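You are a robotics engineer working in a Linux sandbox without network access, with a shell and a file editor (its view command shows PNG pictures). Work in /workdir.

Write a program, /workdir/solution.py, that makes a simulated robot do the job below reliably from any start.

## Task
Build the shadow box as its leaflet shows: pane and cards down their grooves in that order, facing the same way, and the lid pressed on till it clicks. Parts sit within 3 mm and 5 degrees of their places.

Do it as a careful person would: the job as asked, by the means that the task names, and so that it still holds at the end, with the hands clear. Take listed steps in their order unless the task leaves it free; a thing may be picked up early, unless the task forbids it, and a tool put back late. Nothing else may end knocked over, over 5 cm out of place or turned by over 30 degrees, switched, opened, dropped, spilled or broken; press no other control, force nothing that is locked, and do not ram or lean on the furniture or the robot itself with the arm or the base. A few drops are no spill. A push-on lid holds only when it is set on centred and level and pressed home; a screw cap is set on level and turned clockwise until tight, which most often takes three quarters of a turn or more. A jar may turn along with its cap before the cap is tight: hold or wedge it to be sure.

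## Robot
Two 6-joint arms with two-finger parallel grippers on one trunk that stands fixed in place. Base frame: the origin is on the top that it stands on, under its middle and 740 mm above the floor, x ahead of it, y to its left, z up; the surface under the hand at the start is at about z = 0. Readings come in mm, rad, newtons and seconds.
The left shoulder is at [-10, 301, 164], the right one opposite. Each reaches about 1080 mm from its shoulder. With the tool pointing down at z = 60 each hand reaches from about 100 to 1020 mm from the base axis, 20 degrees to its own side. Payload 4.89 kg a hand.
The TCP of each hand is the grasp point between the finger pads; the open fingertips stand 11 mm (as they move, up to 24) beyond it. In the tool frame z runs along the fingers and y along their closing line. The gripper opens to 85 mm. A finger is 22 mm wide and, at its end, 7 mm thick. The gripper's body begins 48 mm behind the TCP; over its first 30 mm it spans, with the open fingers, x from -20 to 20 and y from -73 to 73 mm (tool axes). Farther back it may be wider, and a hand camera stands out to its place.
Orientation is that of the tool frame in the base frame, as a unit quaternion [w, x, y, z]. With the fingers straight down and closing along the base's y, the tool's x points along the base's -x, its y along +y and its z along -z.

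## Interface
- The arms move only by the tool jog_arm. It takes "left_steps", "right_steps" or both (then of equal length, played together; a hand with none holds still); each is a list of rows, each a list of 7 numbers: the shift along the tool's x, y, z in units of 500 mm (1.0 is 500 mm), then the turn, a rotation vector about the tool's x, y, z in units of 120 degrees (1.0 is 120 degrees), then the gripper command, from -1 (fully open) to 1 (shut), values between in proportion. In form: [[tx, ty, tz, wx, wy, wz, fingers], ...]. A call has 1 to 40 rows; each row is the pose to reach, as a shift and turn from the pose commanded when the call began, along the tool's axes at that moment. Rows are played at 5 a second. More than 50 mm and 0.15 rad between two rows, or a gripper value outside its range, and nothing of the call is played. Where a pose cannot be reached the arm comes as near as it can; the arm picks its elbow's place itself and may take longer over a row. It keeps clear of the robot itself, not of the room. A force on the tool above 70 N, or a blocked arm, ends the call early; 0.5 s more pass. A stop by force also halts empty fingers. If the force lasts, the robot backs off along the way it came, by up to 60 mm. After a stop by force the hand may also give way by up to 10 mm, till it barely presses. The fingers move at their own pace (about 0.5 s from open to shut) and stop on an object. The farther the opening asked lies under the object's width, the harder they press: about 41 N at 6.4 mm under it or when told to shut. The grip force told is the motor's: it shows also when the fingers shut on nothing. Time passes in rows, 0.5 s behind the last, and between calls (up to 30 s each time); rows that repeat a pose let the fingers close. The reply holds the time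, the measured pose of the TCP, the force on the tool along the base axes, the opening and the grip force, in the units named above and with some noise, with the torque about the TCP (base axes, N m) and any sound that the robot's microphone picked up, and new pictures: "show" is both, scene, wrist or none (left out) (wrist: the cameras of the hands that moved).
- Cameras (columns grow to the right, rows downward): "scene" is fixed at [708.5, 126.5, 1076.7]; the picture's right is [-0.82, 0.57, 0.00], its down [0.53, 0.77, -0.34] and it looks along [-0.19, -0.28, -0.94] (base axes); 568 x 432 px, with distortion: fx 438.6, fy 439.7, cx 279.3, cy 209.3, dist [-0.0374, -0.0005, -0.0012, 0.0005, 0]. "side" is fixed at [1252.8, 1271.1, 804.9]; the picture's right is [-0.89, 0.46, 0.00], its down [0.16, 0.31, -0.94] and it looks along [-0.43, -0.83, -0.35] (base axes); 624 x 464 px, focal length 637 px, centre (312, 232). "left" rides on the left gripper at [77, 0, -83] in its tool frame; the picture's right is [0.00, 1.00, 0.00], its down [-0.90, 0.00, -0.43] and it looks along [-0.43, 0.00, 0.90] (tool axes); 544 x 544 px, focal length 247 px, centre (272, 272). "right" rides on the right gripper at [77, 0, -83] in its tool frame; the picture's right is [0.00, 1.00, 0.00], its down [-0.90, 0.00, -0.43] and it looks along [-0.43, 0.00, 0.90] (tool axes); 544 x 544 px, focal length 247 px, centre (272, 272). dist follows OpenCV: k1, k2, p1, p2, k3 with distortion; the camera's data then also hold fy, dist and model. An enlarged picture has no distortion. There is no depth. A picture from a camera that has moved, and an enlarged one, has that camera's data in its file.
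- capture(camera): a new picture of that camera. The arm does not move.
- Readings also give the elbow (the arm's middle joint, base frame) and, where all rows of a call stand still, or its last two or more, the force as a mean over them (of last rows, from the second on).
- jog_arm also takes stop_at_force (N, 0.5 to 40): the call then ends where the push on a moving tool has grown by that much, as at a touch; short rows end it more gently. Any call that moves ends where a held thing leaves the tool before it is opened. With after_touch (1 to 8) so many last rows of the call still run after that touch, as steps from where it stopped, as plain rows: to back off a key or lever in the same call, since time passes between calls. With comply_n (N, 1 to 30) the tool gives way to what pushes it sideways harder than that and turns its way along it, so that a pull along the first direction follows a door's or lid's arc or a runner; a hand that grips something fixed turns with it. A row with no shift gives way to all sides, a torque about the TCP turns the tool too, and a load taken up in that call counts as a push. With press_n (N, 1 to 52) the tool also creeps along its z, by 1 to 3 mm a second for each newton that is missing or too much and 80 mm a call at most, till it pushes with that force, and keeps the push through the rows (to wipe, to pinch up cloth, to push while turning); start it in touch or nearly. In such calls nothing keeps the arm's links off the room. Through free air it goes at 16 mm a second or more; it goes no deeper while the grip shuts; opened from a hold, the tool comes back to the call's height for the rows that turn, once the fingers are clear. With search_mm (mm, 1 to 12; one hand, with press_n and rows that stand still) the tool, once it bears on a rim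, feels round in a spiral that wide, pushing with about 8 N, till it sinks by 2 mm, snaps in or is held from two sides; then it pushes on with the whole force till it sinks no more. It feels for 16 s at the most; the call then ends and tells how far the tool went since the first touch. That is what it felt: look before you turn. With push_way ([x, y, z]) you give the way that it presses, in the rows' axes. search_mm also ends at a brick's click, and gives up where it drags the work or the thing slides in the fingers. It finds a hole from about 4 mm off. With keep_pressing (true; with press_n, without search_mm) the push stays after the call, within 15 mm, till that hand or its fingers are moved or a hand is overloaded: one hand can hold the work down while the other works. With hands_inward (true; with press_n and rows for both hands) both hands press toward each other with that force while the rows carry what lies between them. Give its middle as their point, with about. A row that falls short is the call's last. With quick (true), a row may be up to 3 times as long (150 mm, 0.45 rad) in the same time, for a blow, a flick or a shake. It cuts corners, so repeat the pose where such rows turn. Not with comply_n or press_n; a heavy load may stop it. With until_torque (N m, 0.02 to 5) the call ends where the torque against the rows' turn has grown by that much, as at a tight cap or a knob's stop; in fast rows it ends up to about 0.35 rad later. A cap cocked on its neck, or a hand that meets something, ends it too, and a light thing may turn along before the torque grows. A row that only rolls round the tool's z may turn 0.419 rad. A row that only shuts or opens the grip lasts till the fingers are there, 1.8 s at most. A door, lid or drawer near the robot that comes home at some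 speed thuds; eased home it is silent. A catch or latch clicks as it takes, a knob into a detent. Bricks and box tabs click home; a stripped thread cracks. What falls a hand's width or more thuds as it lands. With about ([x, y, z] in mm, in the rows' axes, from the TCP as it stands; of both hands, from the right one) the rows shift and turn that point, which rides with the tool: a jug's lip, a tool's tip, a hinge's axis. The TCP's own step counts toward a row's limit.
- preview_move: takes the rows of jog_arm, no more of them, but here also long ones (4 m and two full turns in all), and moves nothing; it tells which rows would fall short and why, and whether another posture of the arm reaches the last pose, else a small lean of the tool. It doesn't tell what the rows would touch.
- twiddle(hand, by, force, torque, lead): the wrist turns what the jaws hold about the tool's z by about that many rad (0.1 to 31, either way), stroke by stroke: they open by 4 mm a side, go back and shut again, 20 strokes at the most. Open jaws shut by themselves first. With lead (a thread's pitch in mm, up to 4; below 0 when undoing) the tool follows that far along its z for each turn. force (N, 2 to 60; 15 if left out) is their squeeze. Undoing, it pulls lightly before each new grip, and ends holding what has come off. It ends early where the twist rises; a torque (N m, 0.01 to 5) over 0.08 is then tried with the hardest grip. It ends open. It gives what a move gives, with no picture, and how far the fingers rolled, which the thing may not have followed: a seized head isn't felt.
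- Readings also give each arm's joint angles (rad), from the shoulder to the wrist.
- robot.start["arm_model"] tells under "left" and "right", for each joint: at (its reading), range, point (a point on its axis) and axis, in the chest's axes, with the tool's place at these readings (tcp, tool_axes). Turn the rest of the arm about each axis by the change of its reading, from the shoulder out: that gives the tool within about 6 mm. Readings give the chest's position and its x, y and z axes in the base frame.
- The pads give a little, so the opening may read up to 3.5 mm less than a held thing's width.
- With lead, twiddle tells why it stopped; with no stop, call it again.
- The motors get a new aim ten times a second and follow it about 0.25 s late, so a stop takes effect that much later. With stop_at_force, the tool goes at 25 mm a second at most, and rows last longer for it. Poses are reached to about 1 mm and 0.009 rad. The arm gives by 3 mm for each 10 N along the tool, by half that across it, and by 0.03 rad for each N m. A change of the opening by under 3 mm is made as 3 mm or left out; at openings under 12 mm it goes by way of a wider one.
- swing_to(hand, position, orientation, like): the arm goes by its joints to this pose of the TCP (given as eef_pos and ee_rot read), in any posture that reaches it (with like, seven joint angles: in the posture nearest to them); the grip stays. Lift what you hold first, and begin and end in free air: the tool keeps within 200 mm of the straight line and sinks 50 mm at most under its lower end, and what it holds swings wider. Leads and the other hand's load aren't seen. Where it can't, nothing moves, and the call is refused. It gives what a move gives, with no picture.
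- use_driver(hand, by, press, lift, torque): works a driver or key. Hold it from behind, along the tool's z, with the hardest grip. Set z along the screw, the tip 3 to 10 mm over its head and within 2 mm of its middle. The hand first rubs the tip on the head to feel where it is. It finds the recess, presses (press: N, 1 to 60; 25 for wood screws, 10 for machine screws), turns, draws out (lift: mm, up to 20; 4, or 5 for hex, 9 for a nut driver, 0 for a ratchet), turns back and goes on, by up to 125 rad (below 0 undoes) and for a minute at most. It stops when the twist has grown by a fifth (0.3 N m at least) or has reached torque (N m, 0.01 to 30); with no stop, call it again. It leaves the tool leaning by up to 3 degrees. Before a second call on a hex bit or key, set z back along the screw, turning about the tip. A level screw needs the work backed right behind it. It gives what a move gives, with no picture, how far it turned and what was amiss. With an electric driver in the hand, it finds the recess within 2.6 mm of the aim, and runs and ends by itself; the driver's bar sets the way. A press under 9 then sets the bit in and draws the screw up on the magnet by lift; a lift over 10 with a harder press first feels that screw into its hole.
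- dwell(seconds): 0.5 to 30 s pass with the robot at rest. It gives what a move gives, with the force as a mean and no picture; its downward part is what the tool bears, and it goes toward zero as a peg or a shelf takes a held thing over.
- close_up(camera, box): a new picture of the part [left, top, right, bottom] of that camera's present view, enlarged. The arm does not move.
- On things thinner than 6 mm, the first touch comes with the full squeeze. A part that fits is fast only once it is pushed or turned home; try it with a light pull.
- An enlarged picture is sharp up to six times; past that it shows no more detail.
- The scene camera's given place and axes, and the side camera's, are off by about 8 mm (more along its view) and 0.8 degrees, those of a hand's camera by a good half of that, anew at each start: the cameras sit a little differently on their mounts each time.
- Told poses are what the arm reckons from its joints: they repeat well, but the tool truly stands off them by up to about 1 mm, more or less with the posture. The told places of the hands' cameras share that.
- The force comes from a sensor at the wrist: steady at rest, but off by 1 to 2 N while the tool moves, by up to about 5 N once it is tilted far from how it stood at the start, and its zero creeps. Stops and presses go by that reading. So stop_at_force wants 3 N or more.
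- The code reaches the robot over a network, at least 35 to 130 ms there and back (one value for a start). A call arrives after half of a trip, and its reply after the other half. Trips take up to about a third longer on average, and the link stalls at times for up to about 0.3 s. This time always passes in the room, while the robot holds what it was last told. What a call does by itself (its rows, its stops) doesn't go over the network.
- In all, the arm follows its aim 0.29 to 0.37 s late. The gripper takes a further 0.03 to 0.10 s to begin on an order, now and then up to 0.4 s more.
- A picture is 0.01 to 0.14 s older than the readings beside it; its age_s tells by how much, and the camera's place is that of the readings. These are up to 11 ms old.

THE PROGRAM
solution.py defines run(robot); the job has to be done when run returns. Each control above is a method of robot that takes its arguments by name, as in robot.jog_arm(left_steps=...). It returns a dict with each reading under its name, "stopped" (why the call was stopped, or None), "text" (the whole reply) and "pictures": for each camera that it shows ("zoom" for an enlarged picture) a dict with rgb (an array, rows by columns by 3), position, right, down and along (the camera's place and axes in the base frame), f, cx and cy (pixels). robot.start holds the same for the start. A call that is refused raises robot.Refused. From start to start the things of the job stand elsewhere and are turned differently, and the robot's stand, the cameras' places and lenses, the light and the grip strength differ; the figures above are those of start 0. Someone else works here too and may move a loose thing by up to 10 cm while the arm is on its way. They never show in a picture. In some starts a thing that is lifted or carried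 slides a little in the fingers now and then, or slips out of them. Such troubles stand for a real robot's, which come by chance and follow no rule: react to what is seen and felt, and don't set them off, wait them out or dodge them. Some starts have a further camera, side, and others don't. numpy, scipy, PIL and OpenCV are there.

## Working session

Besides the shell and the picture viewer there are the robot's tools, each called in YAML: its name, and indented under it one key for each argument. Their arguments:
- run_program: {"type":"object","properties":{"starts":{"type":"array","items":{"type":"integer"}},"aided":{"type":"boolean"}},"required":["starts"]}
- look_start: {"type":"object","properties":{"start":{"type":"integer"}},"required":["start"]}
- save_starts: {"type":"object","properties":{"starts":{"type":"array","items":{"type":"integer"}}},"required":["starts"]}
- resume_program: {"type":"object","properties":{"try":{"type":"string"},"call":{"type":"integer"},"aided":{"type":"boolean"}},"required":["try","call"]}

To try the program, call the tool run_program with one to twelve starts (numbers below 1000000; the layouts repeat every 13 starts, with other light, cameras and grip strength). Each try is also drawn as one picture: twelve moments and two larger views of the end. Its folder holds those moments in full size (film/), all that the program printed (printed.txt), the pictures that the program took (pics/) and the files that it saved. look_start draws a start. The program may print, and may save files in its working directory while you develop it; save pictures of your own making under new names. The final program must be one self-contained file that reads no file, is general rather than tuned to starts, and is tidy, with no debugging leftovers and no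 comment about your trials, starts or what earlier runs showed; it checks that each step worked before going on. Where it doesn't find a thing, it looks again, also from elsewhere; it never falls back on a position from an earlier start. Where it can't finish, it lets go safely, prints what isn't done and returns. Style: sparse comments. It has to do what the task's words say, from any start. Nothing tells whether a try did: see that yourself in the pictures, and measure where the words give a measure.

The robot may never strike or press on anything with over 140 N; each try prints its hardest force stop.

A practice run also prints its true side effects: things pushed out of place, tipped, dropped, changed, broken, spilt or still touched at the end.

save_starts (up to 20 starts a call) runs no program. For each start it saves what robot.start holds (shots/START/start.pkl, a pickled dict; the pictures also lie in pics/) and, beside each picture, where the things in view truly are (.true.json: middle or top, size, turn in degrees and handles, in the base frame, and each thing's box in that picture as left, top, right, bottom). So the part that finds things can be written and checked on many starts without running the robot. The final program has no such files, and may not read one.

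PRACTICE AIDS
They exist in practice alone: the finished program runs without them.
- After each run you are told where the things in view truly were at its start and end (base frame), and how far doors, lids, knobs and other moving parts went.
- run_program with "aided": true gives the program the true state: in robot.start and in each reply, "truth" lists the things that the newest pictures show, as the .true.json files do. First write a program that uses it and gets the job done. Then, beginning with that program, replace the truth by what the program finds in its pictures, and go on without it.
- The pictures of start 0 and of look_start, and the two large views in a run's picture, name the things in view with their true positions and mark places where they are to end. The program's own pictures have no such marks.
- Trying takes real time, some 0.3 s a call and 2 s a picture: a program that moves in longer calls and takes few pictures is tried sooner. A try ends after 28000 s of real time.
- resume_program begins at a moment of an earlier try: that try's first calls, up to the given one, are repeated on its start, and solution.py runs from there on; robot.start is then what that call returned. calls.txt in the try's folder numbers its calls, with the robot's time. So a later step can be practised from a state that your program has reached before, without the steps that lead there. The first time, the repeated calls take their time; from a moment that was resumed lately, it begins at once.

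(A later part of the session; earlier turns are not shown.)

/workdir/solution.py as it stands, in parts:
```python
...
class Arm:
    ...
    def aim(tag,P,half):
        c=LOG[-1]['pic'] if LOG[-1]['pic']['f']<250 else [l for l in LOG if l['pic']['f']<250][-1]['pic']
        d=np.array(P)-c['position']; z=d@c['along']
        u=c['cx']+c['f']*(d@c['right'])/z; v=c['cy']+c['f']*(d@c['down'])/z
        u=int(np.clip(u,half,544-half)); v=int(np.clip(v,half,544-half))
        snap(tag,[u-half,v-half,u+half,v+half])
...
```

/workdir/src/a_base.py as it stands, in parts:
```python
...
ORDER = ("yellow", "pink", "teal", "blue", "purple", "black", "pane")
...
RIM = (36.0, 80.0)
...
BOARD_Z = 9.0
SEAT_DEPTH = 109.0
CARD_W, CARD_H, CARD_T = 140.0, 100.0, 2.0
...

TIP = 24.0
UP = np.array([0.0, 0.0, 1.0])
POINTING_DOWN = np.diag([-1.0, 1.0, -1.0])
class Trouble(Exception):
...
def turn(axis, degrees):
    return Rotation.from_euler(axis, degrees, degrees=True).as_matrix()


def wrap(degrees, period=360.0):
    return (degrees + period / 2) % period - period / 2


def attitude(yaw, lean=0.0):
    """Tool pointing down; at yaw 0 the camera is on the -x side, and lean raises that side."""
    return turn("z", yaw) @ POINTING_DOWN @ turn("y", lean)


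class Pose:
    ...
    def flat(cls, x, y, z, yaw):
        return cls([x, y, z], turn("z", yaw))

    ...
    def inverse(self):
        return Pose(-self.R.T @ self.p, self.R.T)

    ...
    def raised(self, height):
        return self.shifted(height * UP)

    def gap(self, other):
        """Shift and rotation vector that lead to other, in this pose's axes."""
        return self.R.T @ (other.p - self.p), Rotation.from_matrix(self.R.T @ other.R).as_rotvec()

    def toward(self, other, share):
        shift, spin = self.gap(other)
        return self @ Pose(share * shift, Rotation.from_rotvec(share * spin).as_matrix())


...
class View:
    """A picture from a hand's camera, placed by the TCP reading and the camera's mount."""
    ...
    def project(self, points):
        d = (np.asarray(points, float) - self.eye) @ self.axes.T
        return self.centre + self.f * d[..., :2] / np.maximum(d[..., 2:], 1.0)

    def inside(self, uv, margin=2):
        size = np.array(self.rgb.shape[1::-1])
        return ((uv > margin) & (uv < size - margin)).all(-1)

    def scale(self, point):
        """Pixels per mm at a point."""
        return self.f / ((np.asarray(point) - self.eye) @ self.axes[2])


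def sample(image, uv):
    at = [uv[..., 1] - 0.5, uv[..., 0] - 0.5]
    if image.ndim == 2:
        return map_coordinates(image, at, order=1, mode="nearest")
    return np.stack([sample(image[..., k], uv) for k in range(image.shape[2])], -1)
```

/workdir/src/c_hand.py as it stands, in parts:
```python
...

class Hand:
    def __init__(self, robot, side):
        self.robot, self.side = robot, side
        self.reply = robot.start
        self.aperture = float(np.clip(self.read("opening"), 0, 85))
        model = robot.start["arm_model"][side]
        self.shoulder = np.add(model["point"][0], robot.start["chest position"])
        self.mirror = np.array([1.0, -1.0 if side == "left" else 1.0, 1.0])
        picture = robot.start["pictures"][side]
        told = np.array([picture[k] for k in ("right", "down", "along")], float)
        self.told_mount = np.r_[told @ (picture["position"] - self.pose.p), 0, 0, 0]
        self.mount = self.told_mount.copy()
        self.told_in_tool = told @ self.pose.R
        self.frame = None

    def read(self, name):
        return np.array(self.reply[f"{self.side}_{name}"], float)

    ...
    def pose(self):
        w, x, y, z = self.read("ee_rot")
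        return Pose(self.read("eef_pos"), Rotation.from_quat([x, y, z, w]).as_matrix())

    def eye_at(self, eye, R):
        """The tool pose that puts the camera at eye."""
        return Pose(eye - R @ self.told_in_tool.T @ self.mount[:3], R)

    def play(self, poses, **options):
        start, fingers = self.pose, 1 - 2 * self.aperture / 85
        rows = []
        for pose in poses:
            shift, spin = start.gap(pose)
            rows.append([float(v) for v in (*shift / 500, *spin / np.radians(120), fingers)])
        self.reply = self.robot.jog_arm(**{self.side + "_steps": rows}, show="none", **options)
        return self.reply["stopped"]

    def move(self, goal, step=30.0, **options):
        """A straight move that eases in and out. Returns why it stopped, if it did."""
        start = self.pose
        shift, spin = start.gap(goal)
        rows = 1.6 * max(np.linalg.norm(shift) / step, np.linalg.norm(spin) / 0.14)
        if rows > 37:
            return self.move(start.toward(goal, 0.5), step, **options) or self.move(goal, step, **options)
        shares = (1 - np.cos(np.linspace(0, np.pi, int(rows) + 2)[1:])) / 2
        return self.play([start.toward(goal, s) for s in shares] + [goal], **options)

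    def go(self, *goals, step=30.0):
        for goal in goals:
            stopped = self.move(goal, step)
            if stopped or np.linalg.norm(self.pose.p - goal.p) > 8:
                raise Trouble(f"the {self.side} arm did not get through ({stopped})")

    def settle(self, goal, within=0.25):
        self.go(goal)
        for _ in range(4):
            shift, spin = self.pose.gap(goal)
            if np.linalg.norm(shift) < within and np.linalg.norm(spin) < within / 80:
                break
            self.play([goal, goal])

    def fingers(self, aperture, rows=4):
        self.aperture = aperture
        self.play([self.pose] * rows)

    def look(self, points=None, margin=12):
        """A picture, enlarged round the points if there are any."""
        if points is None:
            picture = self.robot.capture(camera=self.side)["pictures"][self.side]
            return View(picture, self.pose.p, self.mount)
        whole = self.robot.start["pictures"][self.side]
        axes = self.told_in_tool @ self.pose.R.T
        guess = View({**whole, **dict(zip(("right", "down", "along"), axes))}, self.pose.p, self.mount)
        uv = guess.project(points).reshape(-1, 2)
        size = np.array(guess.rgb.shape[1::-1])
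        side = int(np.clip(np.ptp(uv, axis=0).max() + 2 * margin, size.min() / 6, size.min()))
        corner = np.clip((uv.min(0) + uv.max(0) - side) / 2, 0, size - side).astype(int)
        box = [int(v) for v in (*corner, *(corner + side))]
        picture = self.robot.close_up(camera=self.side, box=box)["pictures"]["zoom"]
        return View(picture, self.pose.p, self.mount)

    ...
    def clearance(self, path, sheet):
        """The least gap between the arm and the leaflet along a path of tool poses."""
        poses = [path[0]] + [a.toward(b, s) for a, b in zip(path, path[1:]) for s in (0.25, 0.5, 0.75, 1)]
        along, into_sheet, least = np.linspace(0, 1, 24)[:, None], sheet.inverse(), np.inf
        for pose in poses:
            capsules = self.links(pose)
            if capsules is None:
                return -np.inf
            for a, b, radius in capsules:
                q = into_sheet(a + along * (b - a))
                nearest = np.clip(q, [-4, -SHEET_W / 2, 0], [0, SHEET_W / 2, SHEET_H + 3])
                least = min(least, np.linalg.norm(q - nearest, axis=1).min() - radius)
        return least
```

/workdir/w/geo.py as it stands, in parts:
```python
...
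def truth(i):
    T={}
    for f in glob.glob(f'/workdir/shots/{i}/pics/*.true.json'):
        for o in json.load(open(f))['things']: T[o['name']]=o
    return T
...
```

```bash
cd /workdir; cat > src/b_fit.py <<'E'


def box(low, high):
    return np.array([[x, y, z] for z in (high[2], low[2]) for x in (low[0], high[0]) for y in (low[1], high[1])])


def board_colour(view):
    """The colour of the grey board, which fills much of every picture."""
    rgb = view.rgb[::4, ::4].reshape(-1, 3) + 4
    tint = np.log(rgb[:, [0, 2]] / rgb[:, [1]])
    grey = (np.abs(tint).max(1) < 0.22) & (rgb[:, 1] > 70)
    return np.median(rgb[grey], axis=0) if grey.sum() > 50 else np.full(3, 180.0)


def woodness(view):
    """0 on grey, 1 on wood."""
    rgb, grey = view.rgb + 10, board_colour(view) + 6
    return np.clip((np.log(rgb[..., 0] / rgb[..., 2] * grey[2] / grey[0]) - 0.05) / 0.35, 0, 1)


def trace(view, image, a, b, reach):
    """Points near the line a-b where image falls most steeply towards the outside."""
    length = np.linalg.norm(b - a)
    along = (b - a) / length
    out = np.array([along[1], -along[0]])
    feet = a + np.linspace(0.04, 0.96, int(np.clip(length / 6, 3, 40)))[:, None] * (b - a)
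    feet = feet[view.inside(feet, 4)]
    offsets = np.arange(-reach - 2, reach + 2.1, 0.5)
    grid = feet[:, None] + offsets[:, None] * out
    profile = np.mean([sample(image, grid + k * along) for k in (-2, 0, 2)], 0)
    fall = -gaussian_filter1d(profile, 2.0, axis=1, order=1, mode="nearest")
    rows, peak = np.arange(len(feet)), 3 + np.argmax(fall[:, 3:-3], axis=1)
    before, top, after = (fall[rows, peak + k] for k in (-1, 0, 1))
    good = (top > 0.03) & (top >= before) & (top >= after)
    nudge = 0.25 * (after - before) / np.maximum(2 * top - before - after, 1e-6)
    return (feet + (offsets[peak] + nudge)[:, None] * out)[good], len(feet)


class Fit:
    """Fits the outline of a convex body to pictures.

    corners(x, view) gives the body's corners for parameters x; images hold how much each pixel
    looks like the body; usable(i, j) tells which edges count; reaches are search widths in mm.
    """

    def __init__(self, x0, spread, corners, views, images, reaches, usable=lambda i, j: True):
        self.corners, self.x = corners, np.array(x0, float)
        x0, spread = self.x.copy(), np.array(spread, float)
        for reach in reaches:
            self.marks, self.sought = [], 0
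            for view, image in zip(views, images):
                body = corners(self.x, view)
                uv = view.project(body)
                hull = cv2.convexHull(uv.astype(np.float32), returnPoints=False).ravel()
                for i, j in zip(hull, np.roll(hull, -1)):
                    if usable(i, j) and np.linalg.norm(uv[i] - uv[j]) > 12:
                        scale = view.scale((body[i] + body[j]) / 2)
                        points, sought = trace(view, image, uv[i], uv[j], max(reach * scale, 2.0))
                        self.marks.append((view, i, j, points, scale))
                        self.sought += sought
            softness = max(0.15, reach / 8)
            self.x = least_squares(lambda x: np.r_[self.misses(x), softness * (x - x0) / spread], self.x,
                                   loss="cauchy", f_scale=softness, x_scale=spread, max_nfev=25).x
        self.share = np.sum(np.abs(self.misses(self.x)) < 0.5) / max(self.sought, 1)

    def misses(self, x):
        found, projected = [np.zeros(0)], {}
        for view, i, j, points, scale in self.marks:
            if id(view) not in projected:
                projected[id(view)] = view.project(self.corners(x, view))
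            a, b = projected[id(view)][[i, j]]
            along = (b - a) / np.linalg.norm(b - a)
            found.append((points - a) @ [along[1], -along[0]] / scale)
        return np.concatenate(found)


def rim_corners(frame, swell=0.0):
    x, y = RIM[0] + swell, RIM[1] + swell
    return frame(box([-x, -y, -SEAT_DEPTH], [x, y, 0]))


def on_top(i, j):
    return i < 4 and j < 4


def fit_frame(views, frame, reaches=(6, 2.5, 1)):
    """Where the rim lies, at its known height."""
    def place(x):
        return Pose.flat(x[0], x[1], frame.p[2], x[2])

    fit = Fit([*frame.p[:2], frame.yaw, 0.3], [20, 20, 10, 0.1], lambda x, _: rim_corners(place(x), x[3]),
              views, [woodness(v) for v in views], reaches, on_top)
    return place(fit.x), fit.share


def fit_mount(views, frame, mount):
    """The camera's true mount and the rim's place, from views of the rim from several sides."""
    def corners(x, view):
        view.place(x[5:])
        return rim_corners(Pose.flat(*x[:4]), x[4])

    fit = Fit([*frame.p, frame.yaw, 0.3, *mount], [20, 20, 3, 10, 0.3, 5, 5, 5, 0.015, 0.015, 0.015], corners,
              views, [woodness(v) for v in views], (14, 7, 3, 1.2, 0.8), on_top)
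    for view in views:
        view.place(fit.x[5:])
    return fit.x[5:], Pose.flat(*fit.x[:4]), fit.share
E
cat > w/harness.py <<'E'


# ---- practice harness
import pickle as _pk
class _Log:
    def __init__(s, robot):
        s._r=robot; s.start=robot.start; s.Refused=robot.Refused; s.log=[]; s.truth={}; s._t(robot.start)
    def _t(s,r):
        t=r.get('truth') or []
        for o in (t['things'] if isinstance(t,dict) else t): s.truth[o['name']]=o
    def __getattr__(s,name):
        f=getattr(s._r,name)
        def call(**k):
            r=f(**k); s._t(r); s.log.append((name,k,r))
            if r.get('stopped'): print('   [stop]',len(s.log),r['stopped'])
            for key in r:
                if 'sound' in key or 'hear' in key or 'micro' in key: print('   [sound]',len(s.log),key,r[key])
            return r
        return call
    def tag(s,t): s.log.append(('tag',t,None))
_run=run
def run(robot):
    r=_Log(robot)
    try: _run(r)
    finally:
        for n,k,a in r.log:
            for p in ((a or {}).get('pictures') or {}).values():
                if not isinstance(p['rgb'],bytes): p['rgb']=cv2.imencode('.png',np.asarray(p['rgb']))[1].tobytes()
        _pk.dump((robot.start,r.log),open('log.pkl','wb'))
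E
cat > w/aided.py <<'E'
SHEET_W,SHEET_H=420,297
def sheet_at(x,y,yaw): return Pose.flat(x,y,0,yaw)@Pose([96.5,0,3],turn('y',-30))
LEAF={0:(174,-22,88),1:(183,-120,89)}
def tipped(p,R): return Pose(np.asarray(p,float)-TIP*R[:,2],R)
def park(h):
    h.go(Pose([240,-270*h.mirror[1],640],attitude(0)),step=48)
def run(robot):
    T=robot.truth
    F=T['shadow box frame']['centre']; frame=Pose.flat(F[0],F[1],130,0)
    h=Hand(robot,'left'); o=Hand(robot,'right'); park(o)
    robot.capture(camera='side')
    views=[]
    for yaw,lean,ht,off in [(90,0,140,-25),(90,25,220,0),(-90,0,220,15),(-90,25,150,0)]:
        h.go(h.eye_at(frame([0,-off if yaw>0 else -off,ht]) if 0 else frame([0,0,ht])+attitude(yaw)[:,0]*abs(off),attitude(yaw,lean)))
        robot.tag('cal'); views.append(h.look(rim_corners(frame)[:4],20))
    h.mount,frame,share=fit_mount(views,frame,h.mount)
    print('mount',(h.mount-h.told_mount).round(4),frame.p.round(2),frame.yaw,share)
    h.go(h.eye_at(np.array([450,F[1],520]),attitude(0,20))); robot.tag('over'); h.look()
    h.fingers(30,1)
    for k,name in enumerate(ORDER):
        t=[v for n,v in T.items() if name in n][0]
        c=np.array(t['centre']); yaw=t['yaw']-90
        side,lean=(90,25) if c[1]<-200 else (-90,0)
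        card=Pose.flat(c[0],c[1],109,yaw); R=attitude(side+yaw,lean)
        body=card(box([-1,-70,-100],[1,70,0]))
        p=h.eye_at(card([45,0,170])+attitude(side)[:,0]*(25 if lean==0 else 0),R)
        h.go(Pose([*h.pose.p[:2],max(h.pose.p[2],200)],h.pose.R),p); robot.tag('card '+name); h.look(body,15)
        g=tipped(card([0,0,-12])+attitude(side+yaw)[:,0]*(15 if lean==0 else 0),R)
        h.go(g.raised(30)); h.settle(g.raised(20)); h.move(g,stop_at_force=6); h.settle(g)
        print(name,'at grasp',np.round(h.pose.gap(g)[0],2),np.round(h.pose.gap(g)[1],4),h.read('wrist_force'))
        h.fingers(0); print(' shut',h.read('opening'),h.read('finger_force'),h.read('wrist_force'),h.read('wrist_torque'))
        held=h.pose.inverse()@card
        h.go(g.raised(150)); print(' lifted',h.read('opening'),h.read('wrist_force'),h.read('wrist_torque'))
        seat=frame@Pose.flat((k-3)*9,0,0,0)
        at=lambda z: seat.raised(100+z)@held.inverse()
        h.go(at(29)); h.settle(at(8)); print(' hover',np.round(h.pose.gap(at(8))[0],2),np.round(h.pose.gap(at(8))[1],4),h.read('wrist_force'))
        robot.tag('held '+name); h.look(rim_corners(frame)[:4],20)
        h.look((h.pose@held)(box([-5,-70*np.sign(side),-100],[5,-50*np.sign(side),0])),8)
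        print(' truth',[(v['centre'],v['yaw'],v['tilt']) for n,v in T.items() if name in n])
        for z in (-20,-50,-82):
            s=h.move(at(z),stop_at_force=5); print(' in',z,s,h.read('wrist_force'),h.read('wrist_torque'),np.round(h.pose.gap(at(z))[0],2))
            if s: return
        h.fingers(14); h.go(h.pose.raised(40)); h.fingers(30,1); robot.tag('after '+name); h.look()
        print(' truth',[(v['centre'],v['yaw'],v['tilt']) for n,v in T.items() if name in n or 'frame' in n])
    t=T['shadow box lid']; lid=Pose.flat(*t['centre'][:2],22,wrap(t['yaw']-90,180))
    R=attitude(-90+lid.yaw); h.fingers(50,1)
    h.go(h.eye_at(lid([0,0,220])+R[:,0]*20,R)); robot.tag('lid'); h.look(lid(box([-36,-80,-13],[36,80,0])),20)
    g=tipped(lid([0,0,4]),R); h.go(g.raised(40)); h.move(g,stop_at_force=6); h.settle(g); h.fingers(0)
    print(' shut',h.read('opening'),h.read('finger_force'),h.read('wrist_force'),h.read('wrist_torque'))
    held=h.pose.inverse()@lid
    h.go(g.raised(160)); at=lambda z: frame.raised(6+z)@held.inverse()
    h.go(at(45)); robot.tag('held lid'); h.look(); h.settle(at(12)); h.look()
    for z in np.arange(8,-14,-1.5):
        s=h.move(at(z),stop_at_force=30); print(' lid',z,s,h.read('wrist_force'),h.read('wrist_torque'),np.round((h.pose@held).p-frame.p,2),h.reply['text'][:60].replace('\n','|'))
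        if s: break
    h.go(h.pose.raised(3)); h.fingers(50); h.go(h.pose.raised(100)); h.look()
E
cat src/a_base.py src/b_fit.py src/c_hand.py w/aided.py w/harness.py > solution.py
```

```text
(no output)
```

run_program:
  starts: [1]
  aided: true

```text
start 1: the program crashed; ended at 79 s after 47 calls; force stops 0; side effects: none; picture: runs/005_start1/film.png
truly, at the start (base frame, mm): shadow box frame middle [445.0, -50.0, 70.0], turned 90.0 degrees; white rimmed pane middle [571.0, 170.0, 59.0], turned 90.0 degrees; black scenery card middle [501.0, -270.0, 59.0], turned 90.0 degrees; purple scenery card middle [472.0, 170.0, 59.0], turned 90.0 degrees; blue scenery card middle [580.0, -270.0, 59.0], turned 90.0 degrees; teal scenery card middle [420.0, -270.0, 59.0], turned 90.0 degrees; pink scenery card middle [370.0, 170.0, 59.0], turned 90.0 degrees; yellow scenery card middle [341.0, -270.0, 59.0], turned 90.0 degrees; shadow box lid middle [601.0, -54.0, 26.0], turned -76.0 degrees; shadow box leaflet middle [183.0, -120.0, 133.0], turned 89.0 degrees; shadow box board middle [470.0, -50.0, 13.0], turned 90.0 degrees
truly, at the end (base frame, mm): shadow box frame middle [445.0, -50.0, 70.0], turned 90.0 degrees; white rimmed pane middle [571.0, 170.0, 59.0], turned 90.0 degrees; black scenery card middle [501.0, -270.0, 59.0], turned 90.0 degrees; purple scenery card middle [472.0, 170.0, 59.0], turned 90.0 degrees; blue scenery card middle [580.0, -270.0, 59.0], turned 90.0 degrees; teal scenery card middle [420.0, -270.0, 59.0], turned 90.0 degrees; pink scenery card middle [370.0, 170.0, 59.0], turned 90.0 degrees; yellow scenery card middle [418.0, -51.0, 73.0], turned 90.0 degrees; shadow box lid middle [601.0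, -54.0, 26.0], turned -76.0 degrees; shadow box board middle [470.0, -50.0, 13.0], turned 90.0 degrees; shadow box leaflet middle [183.0, -120.0, 133.0], turned 89.0 degrees
mount [-4.1594e+00  2.3683e+00  5.8195e+00  5.6000e-03  7.9000e-03 -6.0000e-03] [444.66 -50.38 128.88] 0.05649144685275907 0.9763636363636363
yellow at grasp [-0.51 -0.   -0.19] [-0.0031  0.0002  0.0008] [ 0.   0.3 -0.5]
 shut 2.1 33.1 [-1.3  0.4  0. ] [-0.05  0.14  0.01]
 lifted 2.1 [ 0.2  0.4 -0.5] [-0.12  0.01  0.  ]
 hover [-0.05 -0.65 -0.11] [-0.0034 -0.0017 -0.0032] [ 0.1  0.2 -0.2]
 truth [([418.0, -51.0, 187.0], 90.0, 0)]
 in -20 None [ 0.2  0.4 -0.3] [-0.13 -0.04  0.02] [0.31 0.35 0.29]
 in -50 None [ 0.2  0.3 -0.6] [-0.08 -0.04 -0.01] [0.4  0.45 0.1 ]
 in -82 None [ 0.   0.5 -0.5] [-0.13 -0.03  0.03] [ 0.04  0.15 -0.07]
 truth [([445.0, -50.0, 70.0], 90.0, 0), ([418.0, -51.0, 73.0], 90.0, 0)]
Traceback (most recent call last):
  File "solution.py", line 422, in run
    try: _run(r)
         ~~~~^^^
  File "solution.py", line 369, in run
    h.go(Pose([*h.pose.p[:2],max(h.pose.p[2],200)],h.pose.R),p); robot.tag('card '+name); h.look(body,15)
    ~~~~^^^^^^^^^^^^^^^^^^^^^^^^^^^^^^^^^^^^^^^^^^^^^^^^^^^^^^^
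  File "solution.py", line 275, in go
    raise Trouble(f"the {self.side} arm did not get through ({stopped})")
<run_path>.Trouble: the left arm did not get through (None)
```

```bash
cd /workdir; cat > w/lg.py <<'E'
import sys,pickle,cv2,numpy as np,glob
def load(run):
    if not isinstance(run,str) or '/' not in run: run=glob.glob(f'/workdir/runs/{int(run):03d}_*')[0]
    st,log=pickle.load(open(run+'/log.pkl','rb'))
    for n,k,a in log:
        for p in ((a or {}).get('pictures') or {}).values():
            if isinstance(p['rgb'],bytes): p['rgb']=cv2.imdecode(np.frombuffer(p['rgb'],np.uint8),1)
    return st,log
def pics(run):
    st,log=load(run); out=[]; tag=None; last=st
    for n,k,a in log:
        if n=='tag': tag=k; continue
        if 'left_eef_pos' in a: last=a
        for c,p in (a.get('pictures') or {}).items(): out.append(dict(tag=tag,pic=p,read=last,cam=k.get('camera'),truth=a.get('truth')))
    return st,out
E
python3 - <<'E'
import sys; sys.path.insert(0,'w')
from lg import *
st,log=load(5)
for i,(n,k,a) in enumerate(log):
    if n=='jog_arm' and 'left_steps' in k and i>18:
        r=np.array(k['left_steps']); print(i,len(r),(r[-1,:3]*500).round(2),(r[-1,3:6]*2.094).round(4),a['time'],a['left_eef_pos'],a['left_ee_rot'],a['left_joint angles'])
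print(log[-1][2]['text'][:300])
E
```

```text
19 20 [  19.11 -192.16  266.97] [ 0.6059  0.0671 -1.454 ] 33.0 [382.7, -237.6, 176.3] [0.151, 0.691, -0.689, 0.156] [0.836, 0.454, 0.0, 1.606, 2.398, 1.288, 2.457]
22 4 [ 8.43 41.97 34.07] [-0.0075 -0.0015  0.0012] 34.8 [340.2, -259.6, 149.0] [-0.153, -0.689, 0.692, -0.153] [0.908, 0.489, 0.0, 1.632, 2.473, 1.306, 2.522]
23 2 [-4.1  -0.79  9.4 ] [ 0.0009  0.0002 -0.0041] 36.0 [341.5, -259.8, 138.2] [0.153, 0.692, -0.689, 0.153] [0.908, 0.504, 0.0, 1.642, 2.499, 1.307, 2.531]
24 2 [ 0.28  0.5  -0.48] [-0.0009  0.0002  0.0041] 37.1 [340.4, -259.7, 139.2] [-0.154, -0.689, 0.692, -0.152] [0.908, 0.503, 0.0, 1.641, 2.494, 1.306, 2.522]
25 2 [-0.05 -0.6   0.47] [ 0.0037  0.0002 -0.0035] 38.3 [341.5, -260.4, 138.4] [0.153, 0.692, -0.689, 0.153] [0.908, 0.504, 0.0, 1.641, 2.499, 1.309, 2.531]
26 2 [-0.35  0.5  -0.55] [-0.0009  0.0002  0.0041] 39.5 [340.7, -259.5, 139.1] [-0.155, -0.689, 0.692, -0.153] [0.908, 0.503, 0.0, 1.641, 2.496, 1.306, 2.522]
27 2 [ 0.17 -0.3   0.47] [ 0.0037 -0.0025 -0.0035] 40.7 [341.6, -259.5, 139.1] [0.153, 0.692, -0.688, 0.154] [0.908, 0.503, 0.0, 1.641, 2.498, 1.307, 2.531]
28 3 [-8.31  0.61 18.58] [-0.0026 -0.0015  0.0052] 42.5 [340.7, -260.2, 118.2] [-0.154, -0.689, 0.692, -0.152] [0.908, 0.531, 0.0, 1.658, 2.539, 1.306, 2.522]
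29 2 [-0.08 -0.3  -0.65] [ 0.0037  0.0002 -0.0035] 43.7 [340.8, -260.4, 119.2] [0.151, 0.691, -0.69, 0.155] [0.909, 0.529, 0.0, 1.66, 2.545, 1.312, 2.529]
30 2 [-0.68 -0.2   0.18] [-0.0058  0.0002  0.0002] 44.9 [341.1, -259.4, 117.9] [0.151, 0.691, -0.69, 0.155] [0.908, 0.529, 0.0, 1.663, 2.548, 1.311, 2.527]
31 2 [ 0.77  0.1  -0.58] [-0.0058  0.0002  0.0002] 46.1 [341.1, -260.5, 119.1] [0.155, 0.691, -0.689, 0.152] [0.908, 0.531, 0.0, 1.656, 2.538, 1.304, 2.527]
32 2 [-0.73  0.1   0.04] [ 0.0035 -0.0015  0.0037] 47.3 [341.3, -259.2, 119.0] [-0.155, -0.688, 0.693, -0.151] [0.904, 0.529, 0.0, 1.658, 2.534, 1.3, 2.517]
33 2 [0.49 0.29 0.51] [ 0.0071  0.0002 -0.0057] 48.5 [341.0, -260.4, 118.8] [0.152, 0.691, -0.69, 0.154] [0.909, 0.531, 0.0, 1.66, 2.545, 1.312, 2.527]
34 4 [0. 0. 0.] [0. 0. 0.] 50.5 [340.9, -260.3, 118.9] [0.153, 0.691, -0.69, 0.153] [0.909, 0.531, 0.0, 1.658, 2.541, 1.309, 2.529]
35 9 [ 6.2900e+01 -5.0000e-02 -1.3601e+02] [-0.0003  0.0002  0.0014] 53.1 [340.8, -259.7, 268.5] [0.152, 0.691, -0.69, 0.154] [0.909, 0.377, 0.0, 1.468, 2.199, 1.311, 2.527]
36 14 [-198.74  -77.19  -91.61] [-0.0023 -0.     -0.0015] 56.7 [417.0, -41.3, 268.3] [0.153, 0.692, -0.689, 0.151] [0.522, 0.045, 0.0, 1.843, 2.114, 1.197, 2.138]
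37 3 [-9.57 -0.64 19.28] [0.0026 0.0028 0.0025] 58.1 [417.9, -40.6, 246.8] [0.153, 0.69, -0.69, 0.157] [0.518, 0.059, 0.0, 1.892, 2.187, 1.194, 2.135]
38 2 [0.09 0.35 0.06] [-0.0048 -0.0058 -0.0035] 59.3 [417.9, -40.7, 246.7] [0.153, 0.692, -0.69, 0.151] [0.518, 0.065, 0.0, 1.881, 2.169, 1.197, 2.136]
39 2 [ 0.04  0.35 -0.07] [0.0029 0.0031 0.0011] 60.5 [418.0, -40.7, 246.8] [0.153, 0.692, -0.69, 0.151] [0.52, 0.065, 0.0, 1.881, 2.169, 1.197, 2.136]
40 2 [-0.01  0.45  0.03] [0.0029 0.0031 0.0011] 61.7 [416.9, -40.8, 246.7] [0.152, 0.69, -0.69, 0.155] [0.52, 0.059, 0.0, 1.89, 2.183, 1.196, 2.136]
41 2 [-0.05 -0.65 -0.11] [-0.0034 -0.0017 -0.0032] 62.9 [416.9, -40.8, 246.7] [0.152, 0.69, -0.69, 0.155] [0.52, 0.059, 0.0, 1.89, 2.183, 1.196, 2.136]
45 3 [-11.92  -0.54  25.25] [-0.0034 -0.0017 -0.0032] 65.2 [417.9, -40.3, 218.9] [0.155, 0.691, -0.689, 0.152] [0.517, 0.091, 0.0, 1.932, 2.246, 1.19, 2.133]
46 3 [-12.4    0.2   27.46] [ 0.0043 -0.0017  0.0014] 67.5 [418.0, -40.3, 188.7] [0.153, 0.693, -0.689, 0.15] [0.52, 0.127, 0.0, 1.976, 2.327, 1.199, 2.14]
47 3 [-12.99   0.28  29.17] [0.0036 0.0045 0.0042] 69.7 [417.7, -40.7, 156.7] [0.15, 0.692, -0.689, 0.154] [0.522, 0.171, 0.0, 2.025, 2.428, 1.203, 2.142]
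48 4 [0. 0. 0.] [0. 0. 0.] 71.5 [417.6, -40.6, 156.8] [0.153, 0.691, -0.688, 0.157] [0.518, 0.169, 0.0, 2.03, 2.435, 1.194, 2.14]
49 4 [ 17.12  -0.18 -36.15] [0. 0. 0.] 73.1 [417.2, -41.1, 196.6] [0.153, 0.691, -0.688, 0.157] [0.52, 0.115, 0.0, 1.974, 2.325, 1.196, 2.14]
50 1 [0. 0. 0.] [0. 0. 0.] 74.3 [417.2, -41.1, 196.6] [0.153, 0.691, -0.688, 0.157] [0.52, 0.115, 0.0, 1.974, 2.325, 1.196, 2.14]
53 2 [ 1.46 -0.02 -3.07] [0. 0. 0.] 75.6 [417.2, -41.0, 200.6] [0.153, 0.691, -0.688, 0.157] [0.52, 0.11, 0.0, 1.969, 2.314, 1.196, 2.14]
54 37 [-146.92   -3.38  -68.59] [ 0.688  -0.0089 -3.0604] 79.2 [418.9, 7.8, 200.5] [0.138, 0.933, -0.303, 0.138] [0.508, 0.009, 0.0, 2.089, 2.431, 1.356, 3.058]
time: 79.2
left_eef_pos: [418.9, 7.8, 200.5]
left_ee_rot: [0.138, 0.933, -0.303, 0.138]
left_wrist_force: [-0.6, 0.6, -0.4]
left_wrist_torque: [-0.16, -0.11, 0.02]
left_opening: 30.0
left_finger_force: 0.1
left_joint angles: [0.508, 0.009, 0.0, 2.089, 2.431, 1.356, 3.058]
left_elbow: [59.9, 412.0, 5
```

```bash
cd /workdir; python3 - <<'E'
s=open('src/c_hand.py').read()
old=s[s.index("    def play(self"):s.index("    def look(self")]
new='''    def play(self, poses, **options):
        fingers = 1 - 2 * self.aperture / 85
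        rows = [[float(v) for v in (*shift / 500, *spin / np.radians(120), fingers)]
                for shift, spin in map(self.aim.gap, poses)]
        self.reply = self.robot.jog_arm(**{self.side + "_steps": rows}, show="none", **options)
        # The joints come to rest somewhere near their aim, so the readings correct it only in part.
        stopped, miss = self.reply["stopped"], np.linalg.norm(self.pose.p - poses[-1].p)
        self.aim = self.pose if stopped or miss > 15 else poses[-1].toward(self.pose, 0.3 * (miss < 2))
        return stopped

    def move(self, goal, step=30.0, **options):
        """A straight move that eases in and out. Returns why it stopped, if it did."""
        shift, spin = self.aim.gap(goal)
        rows = 1.6 * max(np.linalg.norm(shift) / step, np.linalg.norm(spin) / 0.14)
        if rows > 37:
            return self.move(between(self.aim, goal, 0.5), step, **options) or self.move(goal, step, **options)
        shares = (1 - np.cos(np.linspace(0, np.pi, int(rows) + 2)[1:])) / 2
        return self.play([between(self.aim, goal, s) for s in shares] + [goal], **options)

    def go(self, *goals, step=30.0):
        for goal in goals:
            stopped = self.move(goal, step)
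            shift, spin = self.pose.gap(goal)
            if stopped or np.linalg.norm(shift) > 8 or np.linalg.norm(spin) > 0.06:
                raise Trouble(f"the {self.side} arm did not get through ({stopped})")

    def settle(self, goal, point=(0, 0, TIP), within=0.45):
        """Goes to the goal till a point that rides with the tool is there, seen from above."""
        self.go(goal)
        for _ in range(6):
            if np.linalg.norm((self.pose(point) - goal(point))[:2]) < within:
                break
            self.play([goal, goal])

    def fingers(self, aperture, rows=4):
        self.aperture = aperture
        self.play([self.aim] * rows)

'''
s=s.replace(old,new).replace("        self.frame = None\n","        self.aim = self.pose\n        self.frame = None\n")
s=s.replace("a.toward(b, s) for a, b in zip(path","between(a, b, s) for a, b in zip(path")
s=s.replace("class Hand:",'''def between(a, b, share):
    """A tool pose on the way from a to b; the wrist turns by way of yaw 0, clear of its stops."""
    yaw_a, yaw_b = (np.degrees(np.arctan2(-pose.R[0, 1], pose.R[1, 1])) for pose in (a, b))
    tilt = Pose(a.p, turn("z", -yaw_a) @ a.R).toward(Pose(b.p, turn("z", -yaw_b) @ b.R), share)
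    return Pose(tilt.p, turn("z", yaw_a + share * (yaw_b - yaw_a)) @ tilt.R)


class Hand:''')
open('src/c_hand.py','w').write(s)
s=open('w/aided.py').read()
s=s.replace("h.settle(at(8))","h.settle(at(8),held([0,0,-100]))").replace("h.go(Pose([*h.pose.p[:2],max(h.pose.p[2],200)],h.pose.R),p)","h.go(p)").replace("h.pose.raised","h.aim.raised")
open('w/aided.py','w').write(s)
E
sed -i 's/SEAT_DEPTH = 109.0/SEAT_DEPTH = 107.0/' src/a_base.py; cat src/a_base.py src/b_fit.py src/c_hand.py w/aided.py w/harness.py > solution.py
```

```text
(no output)
```

run_program:
  starts: [1]
  aided: true

```text
start 1: the program crashed; ended at 52 s after 30 calls; force stops 0; side effects: none; picture: runs/006_start1/film.png
truly, at the start (base frame, mm): shadow box frame middle [445.0, -50.0, 70.0], turned 90.0 degrees; white rimmed pane middle [571.0, 170.0, 59.0], turned 90.0 degrees; black scenery card middle [501.0, -270.0, 59.0], turned 90.0 degrees; purple scenery card middle [472.0, 170.0, 59.0], turned 90.0 degrees; blue scenery card middle [580.0, -270.0, 59.0], turned 90.0 degrees; teal scenery card middle [420.0, -270.0, 59.0], turned 90.0 degrees; pink scenery card middle [370.0, 170.0, 59.0], turned 90.0 degrees; yellow scenery card middle [341.0, -270.0, 59.0], turned 90.0 degrees; shadow box lid middle [601.0, -54.0, 26.0], turned -76.0 degrees; shadow box leaflet middle [183.0, -120.0, 133.0], turned 89.0 degrees; shadow box board middle [470.0, -50.0, 13.0], turned 90.0 degrees
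truly, at the end (base frame, mm): shadow box frame middle [445.0, -50.0, 70.0], turned 90.0 degrees; white rimmed pane middle [571.0, 170.0, 59.0], turned 90.0 degrees; black scenery card middle [501.0, -270.0, 59.0], turned 90.0 degrees; purple scenery card middle [472.0, 170.0, 59.0], turned 90.0 degrees; blue scenery card middle [580.0, -270.0, 59.0], turned 90.0 degrees; teal scenery card middle [420.0, -270.0, 59.0], turned 90.0 degrees; pink scenery card middle [370.0, 170.0, 59.0], turned 90.0 degrees; yellow scenery card middle [295.0, -271.0, 41.0], turned 88.0 degrees; shadow box lid middle [601.0, -54.0, 26.0], turned -76.0 degrees; shadow box leaflet middle [183.0, -120.0, 133.0], turned 89.0 degrees; shadow box board middle [470.0, -50.0, 13.0], turned 90.0 degrees
mount [-4.1955e+00  2.3193e+00  6.0765e+00  5.4000e-03  8.2000e-03 -6.4000e-03] [444.68 -50.45 128.61] 0.08638752100842062 0.9672727272727273
yellow at grasp [ 0.07 -0.2  -0.25] [ 0.0003  0.0002 -0.0014] [ 0.2  0.5 -0.2]
 shut 2.1 33.1 [-0.4  0.2  0. ] [-0.11  0.14  0.03]
   [stop] 36 stopped in row 8 (left hand): the held thing left the tool; the commanded pose is now the measured one
Traceback (most recent call last):
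  File "solution.py", line 431, in run
    try: _run(r)
         ~~~~^^^
  File "solution.py", line 384, in run
    h.go(g.raised(150)); print(' lifted',h.read('opening'),h.read('wrist_force'),h.read('wrist_torque'))
    ~~~~^^^^^^^^^^^^^^^
  File "solution.py", line 284, in go
    raise Trouble(f"the {self.side} arm did not get through ({stopped})")
<run_path>.Trouble: the left arm did not get through (stopped in row 8 (left hand): the held thing left the tool; the commanded pose is now the measured one)
```

```bash
cd /workdir; cat runs/006_start1/printed.txt | cut -c1-170
```

```text
mount [-4.1955e+00  2.3193e+00  6.0765e+00  5.4000e-03  8.2000e-03 -6.4000e-03] [444.68 -50.45 128.61] 0.08638752100842062 0.9672727272727273
yellow at grasp [ 0.07 -0.2  -0.25] [ 0.0003  0.0002 -0.0014] [ 0.2  0.5 -0.2]
 shut 2.1 33.1 [-0.4  0.2  0. ] [-0.11  0.14  0.03]
   [stop] 36 stopped in row 8 (left hand): the held thing left the tool; the commanded pose is now the measured one
Traceback (most recent call last):
  File "solution.py", line 431, in run
    try: _run(r)
         ~~~~^^^
  File "solution.py", line 384, in run
    h.go(g.raised(150)); print(' lifted',h.read('opening'),h.read('wrist_force'),h.read('wrist_torque'))
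    ~~~~^^^^^^^^^^^^^^^
  File "solution.py", line 284, in go
    raise Trouble(f"the {self.side} arm did not get through ({stopped})")
<run_path>.Trouble: the left arm did not get through (stopped in row 8 (left hand): the held thing left the tool; the commanded pose is now the measured one)
```

```bash
cd /workdir; python3 - <<'E'
import sys; sys.path.insert(0,'w')
from lg import *
for run in (5,6):
  st,log=load(run)
  for i,(n,k,a) in enumerate(log):
    if n=='jog_arm' and 'left_steps' in k and 31<i<37:
        r=np.array(k['left_steps']); print(run,i,len(r),(r[-1,:3]*500).round(2),a['time'],a['left_eef_pos'],a['left_opening'],a['left_finger_force'],a['left_wrist_force'])
print(log[-1][2]['text'][:600])
E
ls runs/006_start1/film
```

```text
5 32 2 [-0.73  0.1   0.04] 47.3 [341.3, -259.2, 119.0] 30.4 0.0 [0.1, 0.2, -0.2]
5 33 2 [0.49 0.29 0.51] 48.5 [341.0, -260.4, 118.8] 30.4 0.1 [0.0, 0.3, -0.5]
5 34 4 [0. 0. 0.] 50.5 [340.9, -260.3, 118.9] 2.1 33.1 [-1.3, 0.4, 0.0]
5 35 9 [ 6.2900e+01 -5.0000e-02 -1.3601e+02] 53.1 [340.8, -259.7, 268.5] 2.1 33.3 [0.2, 0.4, -0.5]
5 36 14 [-198.74  -77.19  -91.61] 56.7 [417.0, -41.3, 268.3] 2.1 33.2 [0.0, 0.4, -0.4]
6 32 2 [ 0.07  0.18 -0.05] 47.1 [341.5, -259.7, 118.5] 29.6 0.0 [0.7, 0.1, -0.2]
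6 33 2 [ 0.07  0.15 -0.05] 48.3 [340.8, -259.9, 118.5] 29.6 0.0 [0.2, 0.5, -0.2]
6 34 4 [0. 0. 0.] 50.3 [340.7, -259.9, 118.5] 2.1 33.1 [-0.4, 0.2, 0.0]
6 35 10 [ 6.3410e+01 -3.0000e-02 -1.3608e+02] 52.4 [340.7, -259.7, 252.2] 0.0 32.1 [0.0, 0.2, -0.4]
time: 52.4
left_eef_pos: [340.7, -259.7, 252.2]
left_ee_rot: [-0.153, -0.69, 0.691, -0.153]
left_wrist_force: [0.0, 0.2, -0.4]
left_wrist_torque: [-0.11, -0.02, 0.04]
left_opening: 0.0
left_finger_force: 32.1
left_joint angles: [0.908, 0.387, 0.0, 1.494, 2.234, 1.307, 2.524]
left_elbow: [154.1, 289.0, 556.9]
right_eef_pos: [239.9, -269.7, 639.5]
right_ee_rot: [0.0, 0.001, 1.0, 0.0]
right_wrist_force: [1.6, 0.7, -0.4]
right_wrist_torque: [-0.09, 0.23, 0.01]
right_opening: 85.3
right_finger_force: 0.0
right_joint angles: [0.087, -0.335, 0.0, 0.967, 0.632, 1.571, 0.089]
right_elbow: [-79.9, -425.
00_0s.png
01_8s.png
02_8s.png
03_18s.png
04_26s.png
05_32s.png
06_32s.png
07_37s.png
08_42s.png
09_48s.png
10_48s.png
11_52s.png
```

View /workdir/runs/006_start1/film.png

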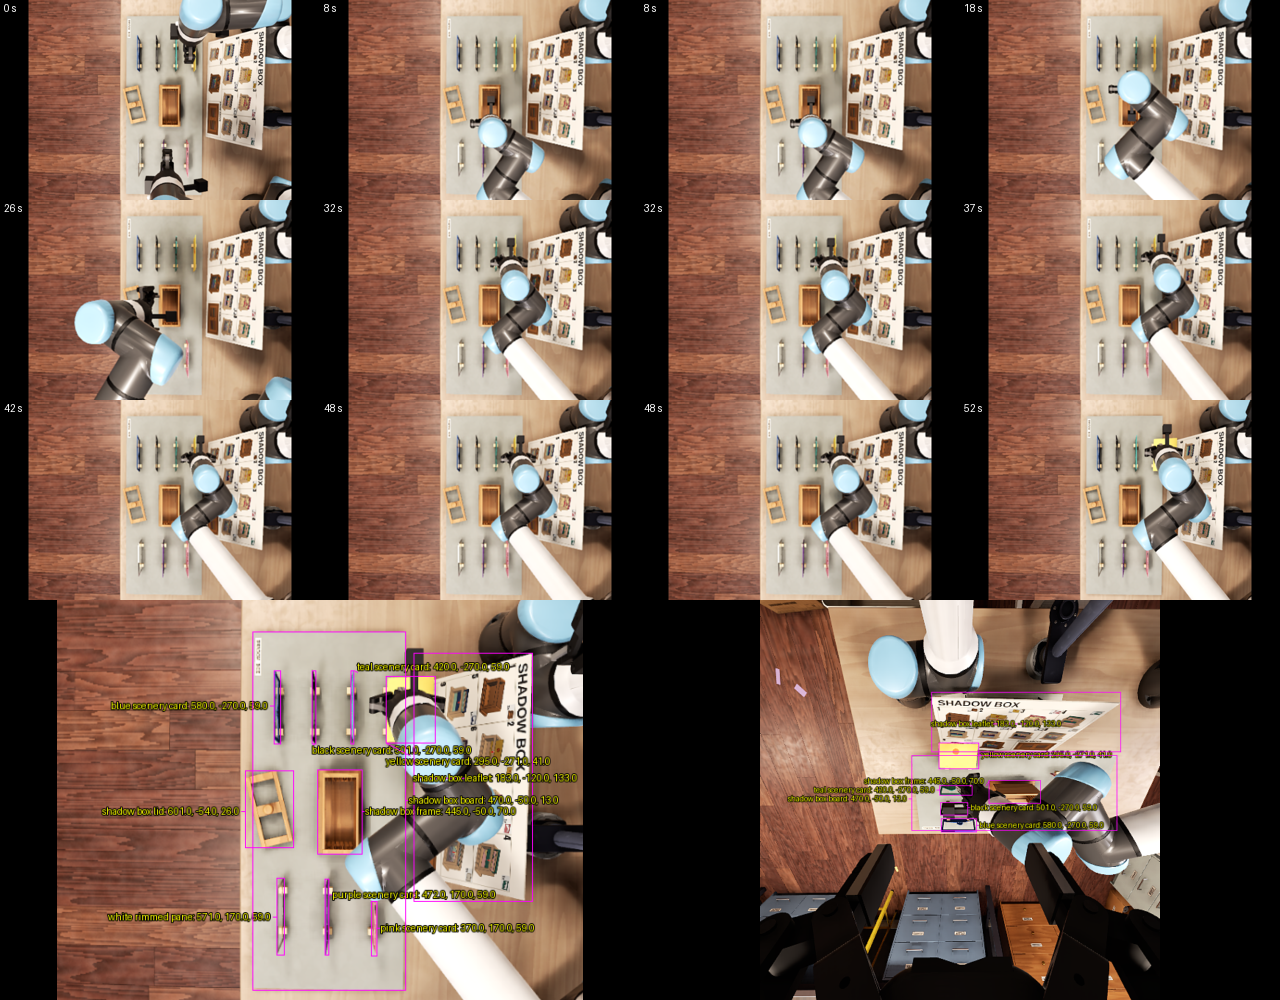

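```bash
cd /workdir; cat > src/b_find.py <<'E'


# ---------------------------------------------------------------- finding things

def sheet_at(x, y, yaw):
    """The leaflet's sheet, from the middle of its lower edge."""
    return Pose.flat(x, y, 3, yaw) @ Pose([0, 0, 0], turn("y", -30))


def sheet_pattern():
    """Points on the sheet and how light the print is there."""
    ink = np.ones((SHEET_H, SHEET_W), np.float32)
    for left, top, right, bottom, shade in SHEET_BLOCKS:
        ink[top:bottom, left:right] = shade
    ink = cv2.GaussianBlur(ink, (0, 0), 5)
    v, u = np.mgrid[4:SHEET_H:8, 4:SHEET_W:8].reshape(2, -1)
    return np.c_[0 * u, u - SHEET_W / 2, SHEET_H - v], ink[v, u]


def find_sheet(views):
    points, shades = sheet_pattern()
    images = [cv2.GaussianBlur(v.rgb[..., 2], (0, 0), 2) for v in views]

    def match(x):
        total, seen, placed = 0.0, 0.0, sheet_at(*x)(points)
        for view, image in zip(views, images):
            uv = view.project(placed)
            ok = view.inside(uv) & ~view.hidden(uv)
            if ok.mean() > 0.12:
                total += ok.mean() * correlation(sample(image, uv[ok]), shades[ok])
                seen += ok.mean()
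        return total / (seen + 0.1)

    start = max(((x, y, 0) for x in range(200, 360, 14) for y in range(-260, 260, 14)), key=match)
    best = climb(match, start, (6, 6, 3))
    return sheet_at(*best), match(best)


def correlation(a, b):
    a, b = a - a.mean(), b - b.mean()
    return a @ b / np.sqrt((a @ a) * (b @ b) + 1e-9)


def climb(score, start, steps):
    simplex = np.array(start, float) + np.r_[np.zeros((1, len(steps))), np.diag(steps)]
    return minimize(lambda x: -score(x), simplex[0], method="Nelder-Mead",
                    options=dict(initial_simplex=simplex, xatol=0.1, fatol=1e-3, maxfev=250)).x
E
python3 - <<'E'
s=open('/workdir/src/a_base.py').read()
s=s.replace("\nTIP = 24.0",'''SHEET_W, SHEET_H = 420, 297
# The leaflet's drawings: left, top, right, bottom and shade.
SHEET_BLOCKS = [(8, 5, 192, 24, 0.6), (18, 53, 84, 110, 0.1), (28, 234, 78, 284, 0.6),
                (140, 215, 218, 286, 0.1), (266, 220, 400, 288, 0.1)]
SHEET_BLOCKS += [(22 + 101 * (k % 4), 54 + 88 * (k // 4), 86 + 101 * (k % 4), 112 + 88 * (k // 4), 0.45)
                 for k in range(1, 8)]

TIP = 24.0''')
s=s.replace('''    def scale(self''','''    def hidden(self, uv):
        """Where the hand's own fingers may be."""
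        x, y = np.moveaxis((uv - self.centre) / self.f, -1, 0)
        return (y > 0.16) & (np.abs(x) > 0.3) | (y > 0.5)

    def scale(self''')
open('/workdir/src/a_base.py','w').write(s)
E
cat > w/t9.py <<'E'
import sys,time; sys.path.insert(0,'w')
import geo,pickle
for f in ('a_base','b_fit','b_find','c_hand'): exec(open(f'src/{f}.py').read())
LF=pickle.load(open('w/leaf.pkl','rb')); LF[8]=(184,104,91)
for i in range(13):
    class R: start=geo.start(i)
    H=[Hand(R,s) for s in('left','right')]; t=time.time()
    sh,sc=find_sheet([View(R.start['pictures'][h.side],h.pose.p,h.mount) for h in H])
    print('--',i,(sh.p[:2]-[96.5,0]).round(),round(sc,2),np.round(LF[i]),round(time.time()-t,1))
    sh=sheet_at(LF[i][0]+96.5*np.sin(np.radians(LF[i][2])),LF[i][1]-96.5*np.cos(np.radians(LF[i][2])),LF[i][2]-90)
    T=geo.truth(i); fy=T['shadow box frame']['centre'][1]; row=''
    for k,n in enumerate(ORDER):
        c=[v for m,v in T.items() if n in m][0]['centre']; res=[]
        for off in (0,25,45):
            o={}
            for h in H:
              for yaw in(90,-90):
                for lean in(-8,-14,-20):
                    Rr=attitude(yaw,lean); d=attitude(yaw)[:,0]*off-TIP*Rr[:,2]
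                    o[h.side[0],yaw,lean]=h.clearance([Pose(np.array(p)+d,Rr) for p in([c[0],c[1],82],[c[0],c[1],230],[418+9*k,fy,230],[418+9*k,fy,135])],sh)
            b=max(o,key=o.get); res.append(f'{o[b]:.0f}{b[0]}')
        row+=n+':'+'/'.join(res)+' '
    print(row)
E
python3 w/t9.py
```

```text
-- 0 [175. -23.] 0.86 [174. -22.  88.] 0.2
yellow:92l/97l/101l pink:104l/100l/97l teal:64l/70l/74l blue:12r/13r/16l purple:84l/85l/85l black:35l/41l/45l pane:57l/57l/57l 
-- 1 [ 183. -114.] 0.7 [ 183. -120.   89.] 0.2
yellow:88l/88l/87l pink:137l/142l/135l teal:130l/138l/144l blue:74l/85l/93l purple:165l/162l/157l black:101l/111l/118l pane:147l/146l/145l 
-- 2 [ 185. -115.] 0.76 [ 179. -116.   89.] 0.2
yellow:94l/94l/93l pink:114l/121l/129l teal:94l/106l/114l blue:-13r/46l/57l purple:159l/152l/147l black:61l/75l/85l pane:140l/141l/141l 
-- 3 [174.   1.] 0.72 [178.  -7.  93.] 0.2
yellow:85l/86r/85r pink:75r/79r/84l teal:86r/82r/78r blue:41r/41r/41r purple:53l/56l/59l black:66r/67r/67r pane:38l/39l/40l 
-- 4 [191.  76.] 0.79 [191.  75.  90.] 0.2
yellow:99r/104r/105r pink:111r/111r/111r teal:142r/138r/134r blue:106r/105r/105r purple:83r/91r/97r black:123r/123r/124r pane:46r/56r/63r 
-- 5 [164.  15.] 0.78 [163.   9.  94.] 0.2
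yellow:96r/87r/81r pink:70r/75r/79r teal:83r/78r/74r blue:41r/40r/40r purple:34r/39r/44r black:63r/63r/64r pane:18l/18l/19l 
-- 6 [182. -19.] 0.79 [180. -14.  87.] 0.2
yellow:96l/95l/94l pink:104l/103l/104l teal:83l/87l/90l blue:25r/29l/33l purple:84l/86l/87l black:54l/58l/61l pane:56l/57l/58l 
-- 7 [161.  -2.] 0.82 [160.  -2.  90.] 0.2
yellow:70r/80r/78r pink:77l/74l/72r teal:54r/59r/62r blue:23r/24r/25r purple:58l/59l/59l black:36r/39r/41r pane:32l/32l/32l 
-- 8 [185. 106.] 0.7 [184 104  91] 0.2
yellow:111r/121r/128r pink:122r/124r/124r teal:162r/157r/152r blue:129r/126r/125r purple:89r/99r/106r black:144r/144r/142r pane:52r/64r/72r 
-- 9 [169. -41.] 0.77 [167. -40.  88.] 0.2
yellow:105l/110l/112l pink:114l/114l/112l teal:78l/84l/87l blue:23l/30l/36l purple:91l/93l/93l black:51l/57l/61l pane:68l/69l/69l 
-- 10 [174.  25.] 0.78 [172.  26.  88.] 0.2
yellow:101r/96r/88r pink:62r/69r/74r teal:86r/83r/80r blue:52r/53r/53r purple:33l/37l/41l black:71r/71r/66r pane:11l/14l/16l 
-- 11 [182. -56.] 0.78 [189. -56.  90.] 0.2
yellow:84l/84l/84l pink:119l/124l/121l teal:114l/118l/121l blue:61l/67l/70l purple:107l/109l/111l black:87l/91l/94l pane:88l/89l/89l 
-- 12 [174. -74.] 0.84 [175. -77.  90.] 0.2
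yellow:97l/97l/97l pink:127l/122l/116l teal:81l/90l/96l blue:21l/33l/41l purple:118l/112l/105l black:51l/61l/68l pane:102l/102l/101l 
```

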